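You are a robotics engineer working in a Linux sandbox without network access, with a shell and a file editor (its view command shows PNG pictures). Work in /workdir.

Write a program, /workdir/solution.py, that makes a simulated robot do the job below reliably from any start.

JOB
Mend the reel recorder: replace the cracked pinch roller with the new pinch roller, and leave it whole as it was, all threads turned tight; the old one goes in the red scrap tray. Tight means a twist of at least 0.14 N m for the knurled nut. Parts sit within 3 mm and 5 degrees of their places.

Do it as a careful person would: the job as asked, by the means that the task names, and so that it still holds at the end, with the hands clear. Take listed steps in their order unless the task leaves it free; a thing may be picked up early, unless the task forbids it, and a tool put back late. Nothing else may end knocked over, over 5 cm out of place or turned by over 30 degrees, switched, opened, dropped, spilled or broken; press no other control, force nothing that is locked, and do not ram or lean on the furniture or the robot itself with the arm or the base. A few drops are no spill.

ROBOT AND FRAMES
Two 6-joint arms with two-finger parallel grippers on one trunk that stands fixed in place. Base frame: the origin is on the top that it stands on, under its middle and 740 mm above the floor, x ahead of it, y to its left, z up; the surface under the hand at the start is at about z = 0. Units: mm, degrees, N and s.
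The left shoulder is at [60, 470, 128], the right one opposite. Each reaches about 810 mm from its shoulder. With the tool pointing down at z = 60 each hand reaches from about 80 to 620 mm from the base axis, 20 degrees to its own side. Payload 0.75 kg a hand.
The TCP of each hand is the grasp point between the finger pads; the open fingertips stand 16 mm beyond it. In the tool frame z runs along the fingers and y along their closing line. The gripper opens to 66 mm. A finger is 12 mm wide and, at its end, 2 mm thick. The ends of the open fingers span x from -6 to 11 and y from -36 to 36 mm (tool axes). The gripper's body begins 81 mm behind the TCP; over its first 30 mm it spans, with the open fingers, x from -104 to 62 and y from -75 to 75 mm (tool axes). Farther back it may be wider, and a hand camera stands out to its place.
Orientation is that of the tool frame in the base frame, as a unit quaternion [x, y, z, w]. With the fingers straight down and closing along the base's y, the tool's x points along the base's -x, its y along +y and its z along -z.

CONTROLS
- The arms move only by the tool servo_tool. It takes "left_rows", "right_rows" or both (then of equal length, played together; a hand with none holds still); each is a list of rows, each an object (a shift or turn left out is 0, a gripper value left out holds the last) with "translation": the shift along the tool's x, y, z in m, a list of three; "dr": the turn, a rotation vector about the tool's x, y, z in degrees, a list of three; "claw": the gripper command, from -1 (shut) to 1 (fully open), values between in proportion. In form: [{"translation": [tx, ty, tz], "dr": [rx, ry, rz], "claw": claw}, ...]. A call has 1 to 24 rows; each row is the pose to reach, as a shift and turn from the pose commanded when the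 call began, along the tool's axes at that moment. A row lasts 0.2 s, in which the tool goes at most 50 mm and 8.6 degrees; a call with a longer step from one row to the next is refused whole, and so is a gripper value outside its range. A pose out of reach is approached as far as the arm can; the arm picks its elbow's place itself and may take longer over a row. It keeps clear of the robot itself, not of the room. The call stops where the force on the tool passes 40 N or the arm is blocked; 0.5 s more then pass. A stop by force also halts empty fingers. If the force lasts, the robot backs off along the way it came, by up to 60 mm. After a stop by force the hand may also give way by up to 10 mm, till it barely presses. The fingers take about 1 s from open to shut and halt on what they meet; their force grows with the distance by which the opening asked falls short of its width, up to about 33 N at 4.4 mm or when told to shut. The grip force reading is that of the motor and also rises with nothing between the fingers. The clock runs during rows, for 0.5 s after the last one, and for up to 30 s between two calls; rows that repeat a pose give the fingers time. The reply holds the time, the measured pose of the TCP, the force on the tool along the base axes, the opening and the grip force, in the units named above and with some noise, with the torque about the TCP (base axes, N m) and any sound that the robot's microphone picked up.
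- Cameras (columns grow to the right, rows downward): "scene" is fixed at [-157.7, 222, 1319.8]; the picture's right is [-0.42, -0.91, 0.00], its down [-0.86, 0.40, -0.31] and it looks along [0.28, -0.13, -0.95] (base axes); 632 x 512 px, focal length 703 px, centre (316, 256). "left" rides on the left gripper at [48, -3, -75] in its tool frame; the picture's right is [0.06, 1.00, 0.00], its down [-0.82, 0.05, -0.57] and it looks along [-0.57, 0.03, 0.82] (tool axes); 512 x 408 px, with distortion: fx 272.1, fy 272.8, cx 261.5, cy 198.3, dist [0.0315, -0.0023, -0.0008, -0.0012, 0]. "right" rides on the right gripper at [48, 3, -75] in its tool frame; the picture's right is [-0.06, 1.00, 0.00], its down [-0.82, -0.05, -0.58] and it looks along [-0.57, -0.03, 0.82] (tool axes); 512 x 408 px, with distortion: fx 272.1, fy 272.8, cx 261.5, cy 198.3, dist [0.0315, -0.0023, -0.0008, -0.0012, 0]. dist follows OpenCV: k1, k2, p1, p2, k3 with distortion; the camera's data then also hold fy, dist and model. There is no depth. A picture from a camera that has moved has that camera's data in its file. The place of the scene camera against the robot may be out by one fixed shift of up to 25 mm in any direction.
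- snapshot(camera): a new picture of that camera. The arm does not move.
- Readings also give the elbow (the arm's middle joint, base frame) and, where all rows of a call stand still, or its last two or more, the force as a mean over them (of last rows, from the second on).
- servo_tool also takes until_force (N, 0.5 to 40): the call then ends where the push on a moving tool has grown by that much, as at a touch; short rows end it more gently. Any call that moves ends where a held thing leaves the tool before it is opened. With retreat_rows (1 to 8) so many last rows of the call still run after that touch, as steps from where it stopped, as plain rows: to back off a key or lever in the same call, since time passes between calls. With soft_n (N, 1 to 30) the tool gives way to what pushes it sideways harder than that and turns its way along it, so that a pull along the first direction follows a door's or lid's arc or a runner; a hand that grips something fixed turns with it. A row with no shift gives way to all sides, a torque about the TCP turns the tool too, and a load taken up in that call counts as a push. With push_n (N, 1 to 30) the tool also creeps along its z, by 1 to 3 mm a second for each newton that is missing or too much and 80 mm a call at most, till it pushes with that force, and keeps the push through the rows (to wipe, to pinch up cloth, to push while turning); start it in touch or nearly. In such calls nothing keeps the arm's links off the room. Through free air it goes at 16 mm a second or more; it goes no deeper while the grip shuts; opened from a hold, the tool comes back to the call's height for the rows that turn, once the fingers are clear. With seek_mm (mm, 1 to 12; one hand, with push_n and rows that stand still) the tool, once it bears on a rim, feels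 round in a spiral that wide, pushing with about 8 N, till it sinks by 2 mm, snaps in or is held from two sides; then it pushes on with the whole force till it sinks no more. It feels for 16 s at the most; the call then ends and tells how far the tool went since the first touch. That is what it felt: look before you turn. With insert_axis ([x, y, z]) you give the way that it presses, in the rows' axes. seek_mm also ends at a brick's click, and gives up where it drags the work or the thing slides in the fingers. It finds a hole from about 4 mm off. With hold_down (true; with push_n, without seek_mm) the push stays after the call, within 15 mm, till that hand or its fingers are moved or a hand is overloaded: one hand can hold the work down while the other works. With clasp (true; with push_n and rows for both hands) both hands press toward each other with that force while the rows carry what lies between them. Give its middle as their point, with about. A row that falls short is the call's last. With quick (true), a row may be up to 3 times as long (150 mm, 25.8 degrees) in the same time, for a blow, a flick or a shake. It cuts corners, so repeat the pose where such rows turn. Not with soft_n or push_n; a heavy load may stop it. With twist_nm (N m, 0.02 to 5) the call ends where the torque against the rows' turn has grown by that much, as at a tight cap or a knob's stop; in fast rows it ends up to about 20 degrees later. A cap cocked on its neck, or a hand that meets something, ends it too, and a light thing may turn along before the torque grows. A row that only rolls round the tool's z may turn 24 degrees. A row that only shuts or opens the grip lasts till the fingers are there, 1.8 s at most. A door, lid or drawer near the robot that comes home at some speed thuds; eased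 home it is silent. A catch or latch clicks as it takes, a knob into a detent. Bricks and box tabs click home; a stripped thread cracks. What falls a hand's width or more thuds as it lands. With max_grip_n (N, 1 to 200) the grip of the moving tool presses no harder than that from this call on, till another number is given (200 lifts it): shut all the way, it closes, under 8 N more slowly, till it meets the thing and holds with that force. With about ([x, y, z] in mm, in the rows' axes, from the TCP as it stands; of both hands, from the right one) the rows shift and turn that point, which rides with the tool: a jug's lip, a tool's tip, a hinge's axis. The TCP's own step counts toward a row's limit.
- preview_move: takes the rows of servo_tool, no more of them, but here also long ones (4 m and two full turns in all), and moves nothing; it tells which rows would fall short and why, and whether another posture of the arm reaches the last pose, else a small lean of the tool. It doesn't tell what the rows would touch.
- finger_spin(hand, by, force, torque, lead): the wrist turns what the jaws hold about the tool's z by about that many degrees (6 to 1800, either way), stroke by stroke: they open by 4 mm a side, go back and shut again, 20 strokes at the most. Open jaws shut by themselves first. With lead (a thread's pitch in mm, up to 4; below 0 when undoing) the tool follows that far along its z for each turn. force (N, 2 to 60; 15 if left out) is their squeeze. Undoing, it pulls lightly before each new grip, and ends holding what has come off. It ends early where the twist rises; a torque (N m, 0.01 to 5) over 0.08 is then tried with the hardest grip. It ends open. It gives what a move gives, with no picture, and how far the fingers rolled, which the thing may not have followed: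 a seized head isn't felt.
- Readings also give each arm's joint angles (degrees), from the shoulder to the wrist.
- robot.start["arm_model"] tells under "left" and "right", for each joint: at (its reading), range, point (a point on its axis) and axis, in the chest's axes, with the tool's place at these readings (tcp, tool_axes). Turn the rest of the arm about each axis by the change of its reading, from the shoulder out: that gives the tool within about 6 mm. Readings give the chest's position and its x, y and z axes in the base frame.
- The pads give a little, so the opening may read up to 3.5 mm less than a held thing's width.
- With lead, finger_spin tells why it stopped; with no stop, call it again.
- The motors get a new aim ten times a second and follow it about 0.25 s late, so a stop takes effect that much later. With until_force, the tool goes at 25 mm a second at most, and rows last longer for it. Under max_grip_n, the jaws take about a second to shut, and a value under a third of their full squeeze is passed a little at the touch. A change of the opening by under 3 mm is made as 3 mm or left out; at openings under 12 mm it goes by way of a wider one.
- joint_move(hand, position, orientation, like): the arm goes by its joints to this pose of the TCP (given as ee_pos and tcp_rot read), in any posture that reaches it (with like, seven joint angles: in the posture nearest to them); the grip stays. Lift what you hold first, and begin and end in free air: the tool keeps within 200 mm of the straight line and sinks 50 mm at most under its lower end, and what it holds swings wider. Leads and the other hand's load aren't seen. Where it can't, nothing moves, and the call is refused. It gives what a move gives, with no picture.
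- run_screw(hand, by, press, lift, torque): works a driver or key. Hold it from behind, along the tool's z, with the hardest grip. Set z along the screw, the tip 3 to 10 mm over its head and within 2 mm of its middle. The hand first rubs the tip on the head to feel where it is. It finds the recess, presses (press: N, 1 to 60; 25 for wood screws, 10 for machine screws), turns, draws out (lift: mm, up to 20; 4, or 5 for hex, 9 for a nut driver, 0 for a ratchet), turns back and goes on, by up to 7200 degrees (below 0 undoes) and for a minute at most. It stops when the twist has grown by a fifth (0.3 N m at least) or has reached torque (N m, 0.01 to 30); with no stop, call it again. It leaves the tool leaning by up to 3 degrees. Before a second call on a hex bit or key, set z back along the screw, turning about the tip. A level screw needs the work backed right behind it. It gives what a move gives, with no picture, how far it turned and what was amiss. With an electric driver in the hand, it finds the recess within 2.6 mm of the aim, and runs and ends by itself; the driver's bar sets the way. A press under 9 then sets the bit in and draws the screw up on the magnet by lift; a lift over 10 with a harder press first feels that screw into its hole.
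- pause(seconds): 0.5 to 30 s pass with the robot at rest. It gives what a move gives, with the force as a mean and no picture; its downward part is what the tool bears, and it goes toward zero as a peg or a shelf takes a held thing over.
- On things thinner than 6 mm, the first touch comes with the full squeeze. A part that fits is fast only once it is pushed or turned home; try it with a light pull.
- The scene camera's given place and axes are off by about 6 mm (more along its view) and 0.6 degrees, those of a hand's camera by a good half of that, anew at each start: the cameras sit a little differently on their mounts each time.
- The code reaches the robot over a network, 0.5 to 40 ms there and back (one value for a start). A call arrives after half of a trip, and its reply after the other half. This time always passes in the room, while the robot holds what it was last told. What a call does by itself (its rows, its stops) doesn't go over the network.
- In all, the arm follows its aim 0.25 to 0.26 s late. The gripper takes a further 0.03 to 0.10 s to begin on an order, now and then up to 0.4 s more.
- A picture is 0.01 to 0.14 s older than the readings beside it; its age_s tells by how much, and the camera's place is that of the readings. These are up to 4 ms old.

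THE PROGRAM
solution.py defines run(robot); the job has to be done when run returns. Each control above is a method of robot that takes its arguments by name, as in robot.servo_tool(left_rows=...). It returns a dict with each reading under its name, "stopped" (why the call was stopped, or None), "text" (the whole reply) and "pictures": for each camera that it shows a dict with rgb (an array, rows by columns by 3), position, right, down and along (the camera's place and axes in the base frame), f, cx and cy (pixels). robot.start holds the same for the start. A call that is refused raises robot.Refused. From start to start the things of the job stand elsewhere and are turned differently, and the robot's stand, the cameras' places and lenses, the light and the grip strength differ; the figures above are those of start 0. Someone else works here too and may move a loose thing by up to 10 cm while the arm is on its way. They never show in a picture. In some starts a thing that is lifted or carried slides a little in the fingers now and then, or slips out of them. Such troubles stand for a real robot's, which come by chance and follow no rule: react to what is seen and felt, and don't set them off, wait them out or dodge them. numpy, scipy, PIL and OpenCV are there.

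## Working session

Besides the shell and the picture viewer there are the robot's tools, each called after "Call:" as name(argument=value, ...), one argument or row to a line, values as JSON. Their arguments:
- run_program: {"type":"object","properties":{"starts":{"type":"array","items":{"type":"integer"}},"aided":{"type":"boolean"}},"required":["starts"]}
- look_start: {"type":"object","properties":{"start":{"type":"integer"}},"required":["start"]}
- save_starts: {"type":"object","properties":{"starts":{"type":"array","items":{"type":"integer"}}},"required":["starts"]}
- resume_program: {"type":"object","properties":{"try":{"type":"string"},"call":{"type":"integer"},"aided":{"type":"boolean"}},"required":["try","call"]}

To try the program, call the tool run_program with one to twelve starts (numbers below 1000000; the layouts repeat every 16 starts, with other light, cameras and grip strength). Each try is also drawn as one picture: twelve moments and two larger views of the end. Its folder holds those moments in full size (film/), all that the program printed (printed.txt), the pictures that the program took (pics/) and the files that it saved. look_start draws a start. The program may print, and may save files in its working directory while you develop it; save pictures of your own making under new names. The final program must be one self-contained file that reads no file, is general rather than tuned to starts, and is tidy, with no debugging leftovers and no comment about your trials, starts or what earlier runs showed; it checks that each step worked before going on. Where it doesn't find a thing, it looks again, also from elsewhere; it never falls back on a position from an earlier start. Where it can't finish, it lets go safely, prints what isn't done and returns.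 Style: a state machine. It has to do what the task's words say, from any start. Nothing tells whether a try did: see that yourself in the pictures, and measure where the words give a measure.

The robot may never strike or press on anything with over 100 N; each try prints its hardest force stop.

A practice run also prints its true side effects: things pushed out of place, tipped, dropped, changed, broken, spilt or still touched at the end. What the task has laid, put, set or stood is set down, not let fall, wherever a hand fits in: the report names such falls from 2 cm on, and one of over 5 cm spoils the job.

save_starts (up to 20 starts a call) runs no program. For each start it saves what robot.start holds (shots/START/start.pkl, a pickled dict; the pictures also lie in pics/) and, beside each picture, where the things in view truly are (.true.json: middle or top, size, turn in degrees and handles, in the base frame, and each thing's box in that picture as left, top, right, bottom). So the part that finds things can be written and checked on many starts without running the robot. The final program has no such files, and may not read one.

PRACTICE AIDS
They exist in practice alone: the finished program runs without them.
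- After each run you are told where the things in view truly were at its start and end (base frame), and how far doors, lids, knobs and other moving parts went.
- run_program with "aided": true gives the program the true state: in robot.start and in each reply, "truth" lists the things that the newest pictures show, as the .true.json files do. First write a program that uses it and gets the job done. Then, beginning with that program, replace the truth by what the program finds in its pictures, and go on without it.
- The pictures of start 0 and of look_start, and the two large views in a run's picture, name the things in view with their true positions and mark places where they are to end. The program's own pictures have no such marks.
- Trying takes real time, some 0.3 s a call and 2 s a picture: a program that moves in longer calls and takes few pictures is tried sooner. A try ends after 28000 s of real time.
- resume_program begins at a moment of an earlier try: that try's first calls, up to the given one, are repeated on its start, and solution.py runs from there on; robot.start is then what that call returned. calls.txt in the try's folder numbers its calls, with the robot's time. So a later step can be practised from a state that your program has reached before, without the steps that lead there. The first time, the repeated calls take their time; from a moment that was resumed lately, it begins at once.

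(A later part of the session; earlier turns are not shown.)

```bash
cd /workdir/dev; cat src/60_hands.py
```

```text
# ---------------------------------------------------------------- handling the parts

class Hands:
    """What the two arms can do with the parts. One arm works at a time while the other is parked."""

    def __init__(self, robot, bench):
        self.robot, self.bench = robot, bench
        self.arms = [Arm(robot, side, bench.recorder) for side in ("right", "left")]
        self.vain_searches = 0

    # --- getting about

    def travel(self, goal):
        """Carries the hand to a pose, clear of everything on the bench but no higher than that takes."""
        arm = self.arm
        start, goal = arm.tool(), arm.within_reach(goal)
        swing = np.r_[np.zeros(5), arm.heading(goal) - arm.heading(start)]
        step = step_between(nudged(start, swing), goal)
        shares = np.linspace(0, 1, int(max(np.linalg.norm(step[:3]) / 24, abs(swing[5]) / 5.5)) + 2)
        poses = [nudged(nudged(start, swing * share), step * share) for share in shares]
        underside, clearance = arm.underside(), 15 if arm.part else 25
        levels = np.array([pose[2, 3] for pose in poses])
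        needed = levels + clearance - [self.bench.gap(pose, underside, 20) for pose in poses]
        run_up = np.maximum(np.abs(shares[:, None] - shares) * np.hypot(*step[:2]) - 24, 0)
        lifts = np.maximum(np.max(needed - run_up, axis=1) - levels, 0)
        if lifts[0] > 3:
            arm.move(raised(start, lifts[0]), 80)
        arm.run_through([raised(pose, lift) for pose, lift in zip(poses[1:], lifts[1:])])
        if lifts[-1] > 1:
            arm.move(goal, 60)

    def over_board(self):
        return tips_at((150 * self.arm.sign, -10, 170), self.arm.headings.mean())

    def park(self):
        arm = self.arm
        if arm.tool()[2, 3] < 180:
            self.travel(self.over_board())
        self.travel(inverse(arm.recorder_pose()) @ hand_down((270, -370 * arm.sign, 270), 30 * arm.sign))
        arm.parked = True

    def use(self, arm):
        if arm is not self.arm and not self.arm.parked:
            self.park()
        self.arm, was_parked, arm.parked = arm, arm.parked, False
        if not arm.knows_recorder:
            self.calibrate()
        elif was_parked:
            self.travel(self.over_board())
            self.look()

    def use_best_arm(self, start, goal):
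        self.use(min(self.arms, key=lambda arm: (arm.shortfall(start, 25), arm.shortfall(goal), arm is not self.arm)))

    # --- looking

    def look(self, at_recorder=False):
        self.bench.update_recorder()
        view = self.arm.look()
        if at_recorder and not view.located:
            self.arm.knows_recorder = False
            raise Trouble("the recorder is not where it was")
        return view

    def far_views(self):
        """Pictures that may show the whole recorder, each with the doubt in its camera's axes."""
        def picture(camera):
            return View(self.robot.snapshot(camera=camera)["pictures"][camera])

        yield picture("scene"), 0.5
        for arm in self.arms:
            if not arm.parked:
                self.arm = arm
                self.park()
        yield picture("scene"), 0.5
        for arm in self.arms:
            self.arm, arm.parked = arm, False
            self.travel(inverse(arm.recorder_pose()) @ hand_down((270, -60 * arm.sign, 300), 0))
            yield picture(arm.side), 4.0
            self.park()

    def locate_recorder(self):
        """Finds the recorder from afar."""
        for view, lean in self.far_views():
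            stand = self.bench.recorder.find_from_afar(view, lean)
            if stand is not None:
                break
        else:
            raise Trouble("the recorder is not to be found")
        for arm in self.arms:
            arm.expect_recorder(stand)

    def follow_recorder(self):
        """Finds the recorder again after it has been moved; all that lies round it is taken to have stayed."""
        arm, before = self.arm, self.arm.recorder_pose()
        try:
            self.locate_recorder()
            self.use(arm)
        finally:
            shift = inverse(arm.recorder_pose()) @ before
            self.bench.shift_surroundings(upright((*shift[:2, 3], 0), yaw_of(shift)))

    def calibrate(self):
        """Looks at the recorder in several postures, which tells the errors of this arm's joints apart."""
        arm, located = self.arm, []
        for x, y, z, swing in ((60, -10, 234, 90), (50, -50, 194, 45), (20, -60, 174, 0), (40, -43, 164, 90)):
            self.travel(tips_at((x * arm.sign, y, z), 90 + swing * arm.sign))
            located.append(self.look().located)
        arm.knows_recorder = sum(located) >= 3
        if not arm.knows_recorder:
            raise Trouble(f"the {arm.side} camera does not find the recorder")

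    def search(self, thing):
        """Looks for a thing from one place after another, the nearest to where it was last first."""
        for posture in thing.postures:
            posture.known = False
        last = thing.pose[:2, 3].copy()
        pole = inverse(self.arm.recorder_pose())[:2, 3]
        spots = [last] + [(x, y) for x in range(-330, 331, 110) for y in range(-140, 101, 80)]
        spots = [(x, min(y, 100)) for x, y in spots if apart((x, y - 30), pole) > 130]
        aside, swing = ((0, 0), (40, 35), (-40, -35))[self.vain_searches % 3]
        for spot in sorted(spots, key=lambda spot: apart(spot, last))[:20]:
            viewpoint = tips_at((spot[0] + aside, spot[1] - 30, 150), 90 + swing)
            self.use(min(self.arms, key=lambda arm: arm.stretch(viewpoint) - 0.3 * (arm is self.arm)))
            self.travel(viewpoint)
            if not self.arm.part and self.arm.opening < FULL_OPENING - 3:
                self.arm.set_opening(FULL_OPENING)
            view = self.look()
            if any(shape.find(view, self.bench, spot, 130) for shape in [thing, *thing.postures]):
                return
        self.vain_searches += 1
        raise Trouble(f"the {thing.name} is not to be found")

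    def finds(self, thing, within):
        """Looks at a thing afresh and tells whether it is still within so many mm of where it was."""
        before = thing.pose[:2, 3].copy()
        view = self.look(at_recorder=apart(before, POST) < 30)
        return thing.find(view, self.bench, before, 120) and apart(thing.pose[:2, 3], before) < within

    # --- taking

    def reach_for(self, part):
        """Brings the open fingers round a part, looking at each stage; False if it is not where it was."""
        arm = self.arm
        heading, lean, opening = self.bench.way_in(arm, part)
        over = float(self.bench.heights(part.place, 8)) - part.place[2] - part.grip_level
        arm.set_opening(opening)
        self.travel(raised(part.grasp(heading, lean), over + 40))
        if not self.finds(part, 20) or (not part.mounted and self.bench.crowded(self.look(), part)):
            return False
        for rise, speed, across in ((over + 8, 60, 1.5), (0, 35, 0.6)):
            goal = raised(part.grasp(heading, lean), rise)
            arm.move(goal, speed, free=rise > 0)
            arm.settle(goal, across, 1.5 * across, 1.2 * across)
            if not self.finds(part, 4):
                return False
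        return arm.settle(part.grasp(heading, lean), 1.0, 1.2, 1.0, tries=6)

    def grip(self, part, squeeze):
        arm = self.arm
        arm.set_opening(0, squeeze)
        part.take_into(arm)
        if not part.fills(arm.opening):
            raise Trouble(f"the fingers did not get hold of the {part.name}")

    def pull(self, forces):
        """Pulls the held part up with one force after another; tells whether it came."""
        arm, start = self.arm, self.arm.tool()[2, 3]
        for force in forces:
            arm.press(-force, hold=3)
            if arm.tool()[2, 3] > start + 3.5:
                arm.part.mounted = False
                return True
        return False

    def regrip_nut(self, heading, squeeze):
        """Lets go of the nut on its post, rolls the wrist to a heading and takes the nut again."""
        arm, nut = self.arm, self.bench.nut
        if arm.part:
            self.let_go()
        arm.roll(arm.heading(arm.tool()) - heading)
        if self.finds(nut, np.inf) and not nut.mounted:
            raise Trouble("the nut has fallen off its post")
        arm.settle(nut.grasp(heading), 0.8, 1.3, 1.2)
        self.grip(nut, squeeze)
        arm.relax()

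    def unscrew(self):
        """Turns the nut back, half a turn at a stroke, until it comes with a light pull."""
        arm, nut = self.arm, self.bench.nut
        for _ in range(30):
            arm.roll(-np.ptp(arm.headings), -PITCH / 2)
            if nut.place[2] > THREAD_START - 2 and self.pull([4, 4]):
                return True
            self.regrip_nut(arm.headings[0], nut.squeeze)
        return False

    def pick_up(self, part):
        """Grips a part, frees it if it is mounted, and lifts it; sets it down again if the hold is awkward."""
        arm = self.arm
        self.grip(part, part.squeeze)
        if part.mounted:
            arm.relax()
            came = self.unscrew() if part is self.bench.nut else self.pull([5, 5, 9, 13, 17, 21, 25, 29])
            self.after_touching()
            if not came:
                raise Trouble(f"the {part.name} does not come off")
            clear = (*part.pose[:2, 3], part.clear_level)
            arm.move(part.hand_for(clear, arm.heading(arm.tool())), 35, free=False)
            self.check_hold()
        else:
            place = part.place
            arm.move(raised(arm.tool(), 15), 40, free=False)
            self.check_hold()
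            if lean_of(arm.tool()) > 5:
                self.set_down(self.bench.free_spot(part, [arm], place))
            elif part.overlap < 0.6 * (part.height - part.grip_level):
                self.stand_on(place, arm.heading(arm.tool()))

    def check_hold(self):
        """Measures how the part sits in the fingers, as it may have slid."""
        part = self.arm.part
        view = self.look()
        if not part.fills(self.arm.opening):
            raise Trouble(f"the {part.name} has slipped out of the fingers")
        fit = part.fit_in_hand(view)
        if fit.good:
            part.held = inverse(view.tool) @ fit.pose

    def take(self, part, goal):
        """Gets a part into a hand whose fingertips can reach `goal`, passing it across the deck if need be."""
        for _ in range(16):
            fallen = [posture for posture in part.postures if posture.known]
            if part.holder:
                self.use(part.holder)
                if self.arm.shortfall(goal) == min(arm.shortfall(goal) for arm in self.arms):
                    return
                both = sorted(self.arms, key=lambda arm: arm is not self.arm)
                self.set_down(self.bench.free_spot(part, both, (85 * self.arm.sign, -55)))
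            elif part.known:
                self.use_best_arm(part.place, goal)
                if self.reach_for(part):
                    self.pick_up(part)
            elif fallen:
                self.set_right(part, fallen[0])
            else:
                self.search(part)
        raise Trouble(f"the {part.name} cannot be picked up")

    # --- righting a disc that has fallen

    def set_right(self, disc, fallen):
        """Turns it by a quarter: from upside down onto its rim, or from its rim onto its foot."""
        self.use_best_arm(fallen.place, fallen.place)
        disc.mounted = False
        try:
            if fallen is disc.on_rim:
                self.tip_over(fallen)
            else:
                self.stand_up(fallen)
        finally:
            disc.pose, fallen.known = frame(fallen.place), False

    def shift_to(self, part, place):
        """Moves a loose part to a place unless it is there; tells whether it then is."""
        if apart(part.place, place) > 8 and self.reach_for(part):
            self.pick_up(part)
            if part.holder:
                self.set_down(place)
        return part.known and apart(part.place, place) < 8

    def stand_up(self, disc):
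        """Takes it with the hand leaning one way and sets it down leaning the other, at a corner of the deck."""
        arm = self.arm
        corner, heading = np.array([112 * arm.sign, -78, DECK_TOP]), arm.headings.mean()
        if self.shift_to(disc, corner):
            grasp = disc.grasp(heading, 31)
            arm.set_opening(disc.width + 12)
            self.travel(raised(grasp, 25))
            self.look()
            arm.move(grasp, 30, free=False)
            arm.settle(grasp, 1.0, 1.2, 1.5)
            self.grip(disc, disc.squeeze)
            arm.move(raised(arm.tool(), 25), 40, free=False)
            goal = tips_at(corner, heading, -52)
            goal = raised(goal, DECK_TOP - carry(goal @ disc.held, disc.body)[:, 2].min())
            arm.move(raised(goal, 25), 40)
            arm.settle(raised(goal, 5), 2.0, 1.5, 1.2)
            arm.move(goal, 15, free=False)
            self.let_go()
            arm.move(raised(arm.tool(), 40), 50, free=False)
            arm.move(tips_at(corner + [0, 0, 85], heading))

    def tip_over(self, standing):
        """Pushes it over with the shut fingers, at a place with room all round."""
        arm = self.arm
        if self.shift_to(standing, self.bench.free_spot(standing, [arm], standing.place)) and self.reach_for(standing):
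            way, grasp = standing.toward_foot(self.look()), arm.tool()
            arm.move(raised(grasp, 28), 50)
            arm.set_opening(0)
            for shift, rise, speed in ((-18, 28, 50), (-18, 10, 30), (5, 10, 15), (5, 50, 50)):
                arm.move(nudged(raised(grasp, rise), np.r_[shift * way, 0, 0, 0]), speed, free=False)

    # --- putting

    def after_touching(self):
        for arm in self.arms:
            arm.allow_for_sliding(1.0)

    def let_go(self):
        arm, part = self.arm, self.arm.part
        arm.relax()
        part.leave_hand()
        arm.set_opening(min(max(arm.opening, part.width - 2) + 16, FULL_OPENING))

    def lower(self, place, heading):
        """Lowers the held part straight onto a seat, wiggling it where it catches."""
        arm, part = self.arm, self.arm.part
        drop = part.place[2] - place[2] + 1
        for level in np.linspace(part.place[2], place[2] - 1, int(drop / 6.5) + 2)[1:]:
            centre = np.array([*place[:2], level])
            arm.move(part.hand_for(centre, heading), 20, free=False)
            for _ in range(3):
                if part.place[2] > level + 1.9:
                    arm.run_through([part.hand_for(centre + (x, y, 0), heading + swing) for x, y, swing in part.WIGGLE],
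                                    free=False)
            if part.place[2] > level + 3.2:
                return

    def stand_on(self, place, heading):
        """Stands the held part on the flat place just under it, and looks where it has come to rest."""
        arm, part = self.arm, self.arm.part
        just_over = part.hand_for(np.add(place, (0, 0, 5)), heading)
        arm.move(just_over, 40, free=False)
        arm.settle(just_over, 2.0, 1.5, 1.2)
        arm.move(part.hand_for(np.add(place, (0, 0, -1)), heading), 20, free=False)
        self.let_go()
        arm.move(raised(arm.tool(), part.height + 12), 60, free=False)
        self.finds(part, 10)

    def set_down(self, place):
        heading = self.arm.part.usual_heading(self.arm)
        self.travel(self.arm.part.hand_for(np.add(place, (0, 0, 22)), heading))
        self.check_hold()
        self.stand_on(place, heading)

    def put_aside(self, part, across, back):
        """Lays a part on the board, on the side of the arm that takes it."""
        self.take(part, part.over_seat)
        self.set_down(self.bench.free_spot(part, [self.arm], (across * self.arm.sign, back)))

    def bring_home(self, part, rest, heading, slack=1.8):
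        """Lines the held part up over its seat and lowers it until its foot is within `slack` of the level `rest`."""
        arm = self.arm
        self.travel(part.hand_for((*part.seat[:2], part.clear_level), heading))
        for _ in range(4):
            for across in (1.2, 0.4):
                self.check_hold()
                just_over = part.hand_for((*part.seat[:2], part.entry_level + 3), heading)
                arm.move(just_over, 40)
                arm.settle(just_over, across, 1.2, 1.5 * across)
            self.lower((*part.seat[:2], rest), heading)
            self.after_touching()
            self.check_hold()
            if apart(part.place, part.seat) < 2 and part.place[2] < rest + slack:
                part.mounted = True
                return
            arm.move(part.hand_for((*part.seat[:2], part.clear_level), heading), 35, free=False)
        raise Trouble(f"the {part.name} does not go onto its seat")

    def leave_on_seat(self):
        """Lets go of a part and draws the hand up; it counts as seated only once it has been seen so."""
        part = self.arm.part
        self.let_go()
        self.arm.move(raised(self.arm.tool(), part.clear_level - part.seat[2]), 50, free=False)
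        part.known = False
        if not self.finds(part, np.inf):
            self.search(part)
```

```bash
cd /workdir/dev; cat src/70_job.py src/50_bench.py; cat hooks.py build.sh
```

```text
# ---------------------------------------------------------------- the job

class State(Enum):
    SURVEY = "find the recorder, the new roller and the scrap tray"
    REMOVE_COVER = "take off the head cover"
    REMOVE_NUT = "unscrew the knurled nut"
    REMOVE_WASHER = "lift off the dust washer"
    SCRAP_ROLLER = "put the cracked roller in the scrap tray"
    FIT_ROLLER = "fit the new roller"
    FIT_WASHER = "put the dust washer back"
    START_NUT = "put the knurled nut back"
    TIGHTEN_NUT = "turn the knurled nut tight"
    FIT_COVER = "snap the head cover home"
    CHECK = "check that the cracked roller lies in the tray"
    DONE = "withdraw"


class Job:
    """The state machine. Each step works from the bench as it is found, so it can be repeated after a mishap."""

    PATIENCE = 5
    TIGHT, HOME = 0.18, 0.27  # N m over the twist of free running

    def __init__(self, robot):
        self.robot = robot
        self.bench = Bench()
        self.hands = Hands(robot, self.bench)
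        self.state = State.SURVEY
        self.failures = Counter()
        self.steps = {
            State.SURVEY: self.survey,
            State.REMOVE_COVER: self.remove_cover,
            State.REMOVE_NUT: self.remove_nut,
            State.REMOVE_WASHER: self.remove_washer,
            State.SCRAP_ROLLER: self.scrap_roller,
            State.FIT_ROLLER: self.fit_roller,
            State.FIT_WASHER: self.fit_washer,
            State.START_NUT: self.start_nut,
            State.TIGHTEN_NUT: self.tighten_nut,
            State.FIT_COVER: self.fit_cover,
            State.CHECK: self.check,
        }

    def run(self):
        while self.state is not State.DONE:
            try:
                self.state = self.steps[self.state]()
            except Exception as trouble:
                print(f"Trouble in the step '{self.state.value}': {trouble}.")
                self.failures[self.state] += 1
                self.attempt(self.recover)
                if self.failures[self.state] >= self.PATIENCE:
                    break
        self.withdraw()

    def attempt(self, action):
        try:
            action()
        except Exception as trouble:
            print(f"Further trouble: {trouble}.")

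    # --- the steps

    def survey(self):
        bench, hands = self.bench, self.hands
        for arm in hands.arms:
            arm.resume_command()
        hands.locate_recorder()
        hands.use(hands.arms[1])
        hands.search(bench.new)
        hands.use(hands.arms[0])
        hands.search(bench.tray)
        return State.REMOVE_COVER

    def remove_cover(self):
        self.hands.put_aside(self.bench.cover, 230, 100)
        return State.REMOVE_NUT

    def remove_nut(self):
        self.hands.put_aside(self.bench.nut, 190, 35)
        return State.REMOVE_WASHER

    def remove_washer(self):
        self.hands.put_aside(self.bench.washer, 250, 35)
        return State.SCRAP_ROLLER

    def scrap_roller(self):
        hands, tray, roller = self.hands, self.bench.tray, self.bench.cracked
        for _ in range(4):
            if not tray.known:
                hands.search(tray)
            hands.take(roller, tray.middle + [0, 0, 15])
            hands.travel(roller.hand_for(tray.middle + [0, 0, 50], 90))
            if hands.finds(tray, 12):
                hands.set_down(tray.middle)
                if tray.holds(roller):
                    return State.CHECK if self.bench.cover.mounted else State.FIT_ROLLER
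        raise Trouble("the cracked roller is not in the tray")

    def fit_disc(self, part):
        self.hands.take(part, part.over_seat)
        self.hands.bring_home(part, part.seat[2], 90, slack=9)
        self.hands.leave_on_seat()
        if not part.seated:
            raise Trouble(f"the {part.name} is not down on its seat")

    def fit_roller(self):
        self.fit_disc(self.bench.new)
        return State.FIT_WASHER

    def fit_washer(self):
        self.fit_disc(self.bench.washer)
        return State.START_NUT

    def start_nut(self):
        """Gives the nut its first half turn; the fingers keep hold until a light pull shows that it has caught."""
        hands, nut = self.hands, self.bench.nut
        for _ in range(4):
            hands.take(nut, nut.over_seat)
            arm = hands.arm
            hands.bring_home(nut, THREAD_START, arm.headings[-1])
            arm.press(2)
            arm.roll(np.ptp(arm.headings), PITCH / 2, twist_nm=0.12, may_stop=True)
            if not hands.pull([4, 4]):
                return State.TIGHTEN_NUT
        raise Trouble("the nut does not catch on its thread")

    def tighten_nut(self):
        hands, nut = self.hands, self.bench.nut
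        if not nut.holder:
            hands.search(nut)
            if not (nut.known and nut.mounted and hands.reach_for(nut)):
                return State.START_NUT
        arm, running, bindings = hands.arm, [0.06], 0
        for _ in range(30):
            hands.regrip_nut(arm.headings[-1], 22)
            if arm.roll(np.ptp(arm.headings), PITCH / 2, twist_nm=0.12, may_stop=True):
                running.append(arm.twist)
                continue
            hands.regrip_nut(arm.headings.mean(), nut.squeeze)
            if nut.place[2] > NUT_SEAT + 1.5:
                bindings += 1
                if bindings == 3:
                    self.state = State.START_NUT
                    raise Trouble("the nut binds before it is down")
            elif self.wrench(np.median(running)):
                hands.after_touching()
                hands.leave_on_seat()
                if nut.seated:
                    return State.FIT_COVER
                break
        raise Trouble("the nut does not come tight on its seat")

    def wrench(self, friction):
        """Eases the nut through the stiff end of its thread; tells whether the twist has shown it tight."""
        arm, stiff = self.hands.arm, []
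        for _ in range(44):
            arm.roll(0.6 if stiff else 1.2, hold=2)
            twist = arm.twist - friction
            if twist >= self.TIGHT:
                stiff.append(twist)
            if len(stiff) == 14 or twist >= self.HOME:
                break
        if len(stiff) < 4 and twist < self.HOME:
            return False
        print(f"The knurled nut is turned tight, with {max(stiff):.2f} N m.")
        return True

    def fit_cover(self):
        hands, cover = self.hands, self.bench.cover
        hands.take(cover, cover.over_seat)
        arm = hands.arm
        hands.bring_home(cover, cover.seat[2] + 1, cover.usual_heading(arm))

        def snapped():
            return arm.heard.rfind("snap") > arm.heard.rfind("pop")

        for force in range(4, 37, 4):
            if snapped() or not arm.press(force, hold=3, may_stop=True):
                break
        hands.after_touching()
        hands.leave_on_seat()
        if not (snapped() and cover.seated):
            raise Trouble("the head cover has not snapped home")
        return State.CHECK

    def check(self):
        tray, roller = self.bench.tray, self.bench.cracked
        self.hands.search(tray)
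        self.hands.search(roller)
        return State.DONE if tray.holds(roller) else State.SCRAP_ROLLER

    # --- mishaps and the end

    def recover(self):
        """Frees the hand of a part that is lost or fast on the recorder, and draws it up."""
        hands, arm = self.hands, self.hands.arm
        part = arm.part
        if part and (part.mounted or not part.fills(arm.opening)):
            hands.let_go()
            part.known = False
        hands.after_touching()
        arm.move(raised(arm.tool(), np.clip(165 - arm.tool()[2, 3], 0, 150)), 50, free=False)
        if not arm.knows_recorder and self.state is not State.SURVEY:
            hands.follow_recorder()

    def withdraw(self):
        hands = self.hands
        if hands.arm.part:
            self.attempt(lambda: hands.put_aside(hands.arm.part, 200, 40))
        self.attempt(hands.park)
        left = [state.value for state in list(State)[list(State).index(self.state):-1]]
        print("Not done: " + "; ".join(left) + "." if left else "The recorder is mended.")


def run(robot):
    Job(robot).run()

# ---------------------------------------------------------------- the bench

class Bench:
    """Everything on the table, as a map of heights."""

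    def __init__(self):
        self.recorder = Recorder()
        self.cover = Cover()
        self.nut = Nut()
        self.washer = Disc("dust washer", 10.5, 3.2, 8.0, 3.0, 22, WASHER_SEAT)
        self.cracked = CrackedRoller("cracked pinch roller", 12.0, 6.0, 13.0, 2.5, 22, ROLLER_SEAT)
        self.new = NewRoller("new pinch roller", 12.0, 6.0, 13.0, 2.5, 22, ROLLER_SEAT)
        self.discs = [self.nut, self.washer, self.cracked, self.new]
        self.parts = [self.cover] + self.discs + [posture for disc in self.discs for posture in disc.postures]
        self.board = np.eye(4)
        # The search for these two begins in the middle of the board's free ends.
        self.new.pose, self.new.mounted, self.new.known = frame((-215, -20, BOARD_TOP)), False, False
        self.tray = Tray((215, -20, 0))

    def update_recorder(self):
        self.recorder.covered = self.cover.mounted
        tops = [part.place[2] + part.height for part in self.discs if part.mounted]
        self.recorder.stack_top = max(tops, default=ROLLER_SEAT)

    def shift_surroundings(self, shift):
        self.board = shift @ self.board
        for thing in [self.tray] + [part for part in self.parts if not part.mounted]:
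            thing.pose = shift @ thing.pose

    def blocks(self, without=None):
        blocks = [(self.board, BOARD_BLOCK)] + [(np.eye(4), block) for block in RECORDER_BLOCKS]
        blocks += [(self.tray.pose, block) for block in TRAY_BLOCKS if self.tray.known]
        return blocks + [(part.pose, part.block) for part in self.parts
                         if part is not without and not part.holder and (part.known or part.mounted)]

    def heights(self, points, margin=0.0, without=None):
        """The top of what stands at, or within `margin` of, each point."""
        points, tops = np.asarray(points, float)[..., :2], 0.0
        for pose, (x, y, half_x, half_y, rounding, top) in self.blocks(without):
            local = (points - pose[:2, 3]) @ pose[:2, :2] - (x, y)
            outside = np.linalg.norm(np.maximum(np.abs(local) - (half_x, half_y), 0), axis=-1)
            tops = np.maximum(tops, (outside <= rounding + margin) * (pose[2, 3] + top))
        return tops

    def surface(self, place, part):
        return float(self.heights(place, 0, part))

    def taken(self, place, part):
        """Whether another part is known to be at this very place."""
        return any(other.name != part.name and other.known and not other.holder and apart(place, other.place) < 8
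                   and abs(place[2] - other.place[2]) < 5 and isinstance(other, Disc) == isinstance(part, Disc)
                   for other in self.parts)

    def crowded(self, view, part):
        """Whether another disc has come to lie beside a loose part since it was last seen; notes its new place."""
        others = [disc for disc in self.discs
                  if disc.name != part.name and not disc.mounted and apart(disc.place, part.place) < 170]
        found = [(fit, disc) for disc in others for fit in disc.fits_around(view, self, part.place[:2], 60)
                 if fit.sure and apart(fit.pose[:3, 3], disc.place) > 8 and not self.taken(fit.pose[:3, 3], disc)]
        if found:
            fit, disc = max(found, key=lambda pair: pair[0].merit)
            disc.settle_at(fit.pose)
        return bool(found)

    def gap(self, pose, underside, margin, without=None):
        """The least height of a hand's underside over what is beneath it."""
        points = carry(pose, underside)
        return np.min(points[:, 2] - self.heights(points, margin, without))

    def way_in(self, arm, part):
        """Heading, lean and opening with which the fingers best get round a part."""
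        if part is self.cover:
            return part.usual_heading(arm) + yaw_of(part.pose), 0, FULL_OPENING
        if part.mounted:
            return arm.headings[0] if part is self.nut else part.usual_heading(arm), 0, part.width + 16
        pole = inverse(arm.recorder_pose())[:2, 3]
        ways = []
        for (heading, width, price), lean, play in product(part.ways_round(arm), (0, -8, 8, -16, 16), (16, 7)):
            pose, underside = part.grasp(heading, lean), hand_points(width + play)
            room = max([-9] + [margin for margin in (0, 2, 4, 7, 10) if self.gap(pose, underside, margin, part) > 0])
            if room >= 0 and np.linalg.norm(carry(pose, underside)[:, :2] - pole, axis=1).min() > 35:
                ways.append((room - price - (16 - play) / 3 - abs(lean) / 1.5, heading, lean, width + play))
        if not ways:
            raise Trouble(f"the fingers cannot get at the {part.name}")
        return max(ways)[1:]

    def free_spot(self, part, arms, wish):
        """The place nearest to `wish` where a part can lie flat, with room round it for open fingers."""
        footprint = part.room[:, :2]
        underside = hand_points(min(part.width + 21, FULL_OPENING))
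        spots = sorted(product(range(-280, 281, 10), range(-80, 121, 10)), key=lambda spot: apart(spot, wish))
        near = [spot for spot in spots if apart(spot, wish) < 160]
        for choice, margin in ((near, 12), (near, 6), (near, 3), (spots, 3)):
            for spot in choice:
                place = np.array([*spot, self.surface(spot, part)])
                pose = tips_at(place + [0, 0, part.grip_level], part.usual_heading(arms[0]))
                if (place[2] in (BOARD_TOP, DECK_TOP) and not any(arm.shortfall(place, 50) for arm in arms)
                        and np.all(self.heights(footprint * 1.15 + spot, 0, part) == place[2])
                        and np.all(self.heights(footprint + spot, margin, part) == place[2])
                        and self.gap(pose, underside, margin, part) > 0):
                    return place
        raise Trouble(f"there is no free place for the {part.name}")

# ================= dev hooks
import pickle, time, io, traceback
np.set_printoptions(suppress=True, linewidth=220, precision=1)
LOG, CK, EVENTS = [], {}, []
JOB = [None]
DETAIL = True
import builtins
LINES = []
def print(*a, **k): LINES.append(' '.join(str(x) for x in a))
class Tap:
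    def __init__(s, robot): s.r = robot; s.start = robot.start; s.Refused = robot.Refused; s.n = 0; s.last = None; s.truth = robot.start.get('truth'); s.t = 0; s.rec = None; s.peak = 0
    def __getattr__(s, name):
        def call(**kw):
            r = getattr(s.r, name)(**kw); s.n += 1
            if name == 'snapshot': s.last = r; s.truth = r.get('truth', s.truth)
            s.t = r.get('time_s', s.t)
            keys = ('stops so far', 'time_s', 'left_', 'right_', 'chest', 'left joints', 'right joints')
            t = [l[:170] for l in r['text'].split('\n') if l and not l.startswith(keys) and 'torque grew' not in l]
            if t and name != 'snapshot' and not t[0].startswith(('went by its joints', 'moved by')): print(f'  #{s.n} TEXT', t)
            return r
        return call
def true_of(name):
    robot = JOB[0].robot
    if not robot.truth: return None
    T = {t['name']: t for t in robot.truth if 'centre' in t}
    if 'reel recorder' in T: robot.rec = T['reel recorder']
    if name not in T or robot.rec is None: return None
    rec = robot.rec
    return carry(inverse(upright((*rec['centre'][:2], 0), rec['yaw'])), T[name]['centre']), T[name].get('tilt'), wrapped(T[name].get('yaw', 0) - rec['yaw'])
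def versus(part, pose):
    t = true_of(part.name)
    if t is None: return ''
    mid = carry(pose, (0, 0, getattr(part, 'height', 44) / 2))
    return f'err {mid - t[0]} tilt {t[1]}'
_look = Arm.look
CAMFITS = []
_fc = Recorder.fit_camera
def fit_camera(self, *a, **k):
    f = _fc(self, *a, **k); CAMFITS.append(f); return f
Recorder.fit_camera = fit_camera
def look(self):
    before = self.tool(); CAMFITS.clear()
    v = _look(self); r = self.robot; v.n = r.n; v.fit = max(CAMFITS, key=lambda f: f.count)
    d = step_between(before, self.tool())
    if (not v.located and v.fit.count > 15) or (np.abs(d[:3]).max() > 1.5 and self.knows_recorder): print(f'  #{r.n} look {self.side[0]} n={v.fit.count} share={v.fit.share:.2f} ok={v.located} d={d}')
    b = JOB[0].bench
    LOG.append(dict(n=r.n, side=self.side, pic=r.last['pictures'][self.side], pose=v.pose, tool=v.tool, opening=self.opening, blind=np.packbits(v.blind), fingers=np.packbits(v.fingers), located=v.located,
        covered=self.recorder.covered, stack_top=self.recorder.stack_top, truth=r.last.get('truth'), rec=r.rec, stand=self.recorder_pose(), tag=JOB[0].state.name, count=v.fit.count, share=v.fit.share,
        parts={p.name: dict(pose=p.pose, mounted=p.mounted, known=p.known, held=p.held if p.holder else None) for p in b.parts[:5]}, tray=(b.tray.pose, b.tray.known), calls=[]))
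    return v
Arm.look = look
_fit = Part.fit
FITS = []
def fit(self, *a, **k):
    f = _fit(self, *a, **k); FITS.append(f); return f
Part.fit = fit
def wrap_find(cls):
    _find = cls.find
    def find(self, view, bench, centre, reach):
        FITS.clear(); t0 = time.process_time()
        ok = _find(self, view, bench, centre, reach)
        LOG[-1]['calls'].append(('find', self.name, np.array(centre), reach, ok, self.pose))
        best = max(FITS, key=lambda f: (f.good, f.share * min(f.count, 80))) if FITS else None
        q = f'n={best.count} s={best.share:.2f} fits={len(FITS)}' if best else f'score={getattr(self, "score", 0):.2f}'
        bad = not ok or (best is not None and (best.share < 0.7 or len(FITS) > 10))
        if (DETAIL or bad) and (ok or self in bench.parts[:5] or self is bench.tray): print(f'  #{view.n} {"rim" if isinstance(self, DiscOnRim) else "inv" if self is bench.nut.upside_down else "find"} {self.name[:7]} {"ok" if ok else "NO"} {self.pose[:3, 3]} {q} {versus(self, self.pose)} cpu {time.process_time() - t0:.1f}')
        return ok
    cls.find = find
wrap_find(Part); wrap_find(Tray)
_fih = Part.fit_in_hand
def fih(self, view):
    FITS.clear(); f = _fih(self, view)
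    LOG[-1]['calls'].append(('hand', self.name, f.good, f.pose))
    d = step_between(self.held, inverse(view.tool) @ f.pose)
    if DETAIL or not f.good or np.abs(d).max() > 1.5: print(f'  #{view.n} hand {self.name[:7]} {"ok" if f.good else "NO"} d={d} n={f.count} s={f.share:.2f} fits={len(FITS)} {versus(self, f.pose)} open {self.holder.opening}')
    return f
Part.fit_in_hand = fih
_settle = Arm.settle
def settle(self, goal, *a, **k):
    n = self.robot.n; ok = _settle(self, goal, *a, **k)
    EVENTS.append(('settle', self.side, a, self.robot.n - n, ok))
    if not ok or self.robot.n - n > 6: print(f'  #{self.robot.n} settle {self.side[0]} {a} tries {self.robot.n - n} ok={ok} miss {step_between(self.tool(), goal)} stretch {self.stretch(goal):.2f}')
    return ok
Arm.settle = settle
_press = Arm.press
def press(self, force, *a, **k):
    before = self.tool(); ok = _press(self, force, *a, **k)
    if force and DETAIL: print(f'  #{self.robot.n} press {force} moved {step_between(before, self.tool())[:3]} F {self.reply[self.side + "_wrist_force"]}')
    return ok
Arm.press = press
_lower = Hands.lower
def lower(self, place, heading):
    n = self.arm.robot.n; _lower(self, place, heading); ok = self.arm.part.place[2] < place[2] + 2.2
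    print(f'  #{self.arm.robot.n} lower {self.arm.part.name[:7]} ok={ok} calls {self.arm.robot.n - n} off {self.arm.part.place - place}')
    return ok
Hands.lower = lower
_grip = Hands.grip
def grip(self, part, squeeze):
    try: _grip(self, part, squeeze)
    finally:
        if part is not self.bench.nut or not part.mounted: print(f'  #{self.arm.robot.n} grip {part.name[:7]} open {self.arm.opening} force {self.arm.reply[self.arm.side + "_grip_force"]} held {part.held[:3, 3]}')
Hands.grip = grip
_wrench = Job.wrench
def wrench(self, friction):
    arm = self.hands.arm; seen = []; _roll = arm.roll
    def roll(*a, **k): _roll(*a, **k); seen.append(round(float(arm.twist - friction), 2))
    arm.roll = roll
    try: return _wrench(self, friction)
    finally: del arm.roll; print('twists', seen, 'friction %.2f' % friction)
Job.wrench = wrench
def ckpt(job):
    robot = job.robot
    class P(pickle.Pickler):
        def persistent_id(s, o):
            if o is robot: return 'robot'
            if isinstance(o, type) and globals().get(o.__name__) is o and o.__module__ == Arm.__module__: return o.__name__
            if isinstance(o, State): return 'State.' + o.name
    f = io.BytesIO(); P(f).dump(job); CK[robot.n] = f.getvalue()
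def restore(robot, run, n):
    class U(pickle.Unpickler):
        def persistent_load(s, k): return robot if k == 'robot' else State[k[6:]] if k.startswith('State.') else globals()[k]
    robot.n = n
    return U(io.BytesIO(pickle.load(open('/workdir/runs/%s/ckpt.pkl' % run, 'rb'))[n])).load()
def wrap_step(name):
    f = getattr(Job, name)
    def step(self):
        ckpt(self); print(f'#{self.robot.n} t={self.robot.t} {name}')
        try: return f(self)
        except Exception as e:
            if not isinstance(e, (Trouble, self.robot.Refused)): print('CRASH', traceback.format_exc())
            raise
    setattr(Job, name, step)
for _s in list(State)[:-1]: wrap_step(_s.name.lower())
RESUME = None
def run(robot):
    robot = Tap(robot)
    job = JOB[0] = restore(robot, *RESUME) if RESUME else Job(robot)
    try: job.run()
    except Exception: print('CRASH', traceback.format_exc())
    finally:
        s = [e[3] for e in EVENTS if e[0] == 'settle']
        print(f'END calls {robot.n} t={robot.t} looks {len(LOG)} settle tries mean {np.mean(s or [0]):.1f} cpu {time.process_time():.0f}')
        open('log.txt', 'w').write('\n'.join(LINES) + '\n')
        for l in [l for l in LINES if l.startswith(('Trouble', 'Further', 'CRASH', 'Not done'))][:6]: builtins.print(l[-160:])
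        pickle.dump(LOG, open('looks.pkl', 'wb')); pickle.dump(CK, open('ckpt.pkl', 'wb'))
#!/bin/sh
# build.sh [extra files]  -> solution.py
cd /workdir/dev; cat src/*.py "$@" > ../solution.py
```

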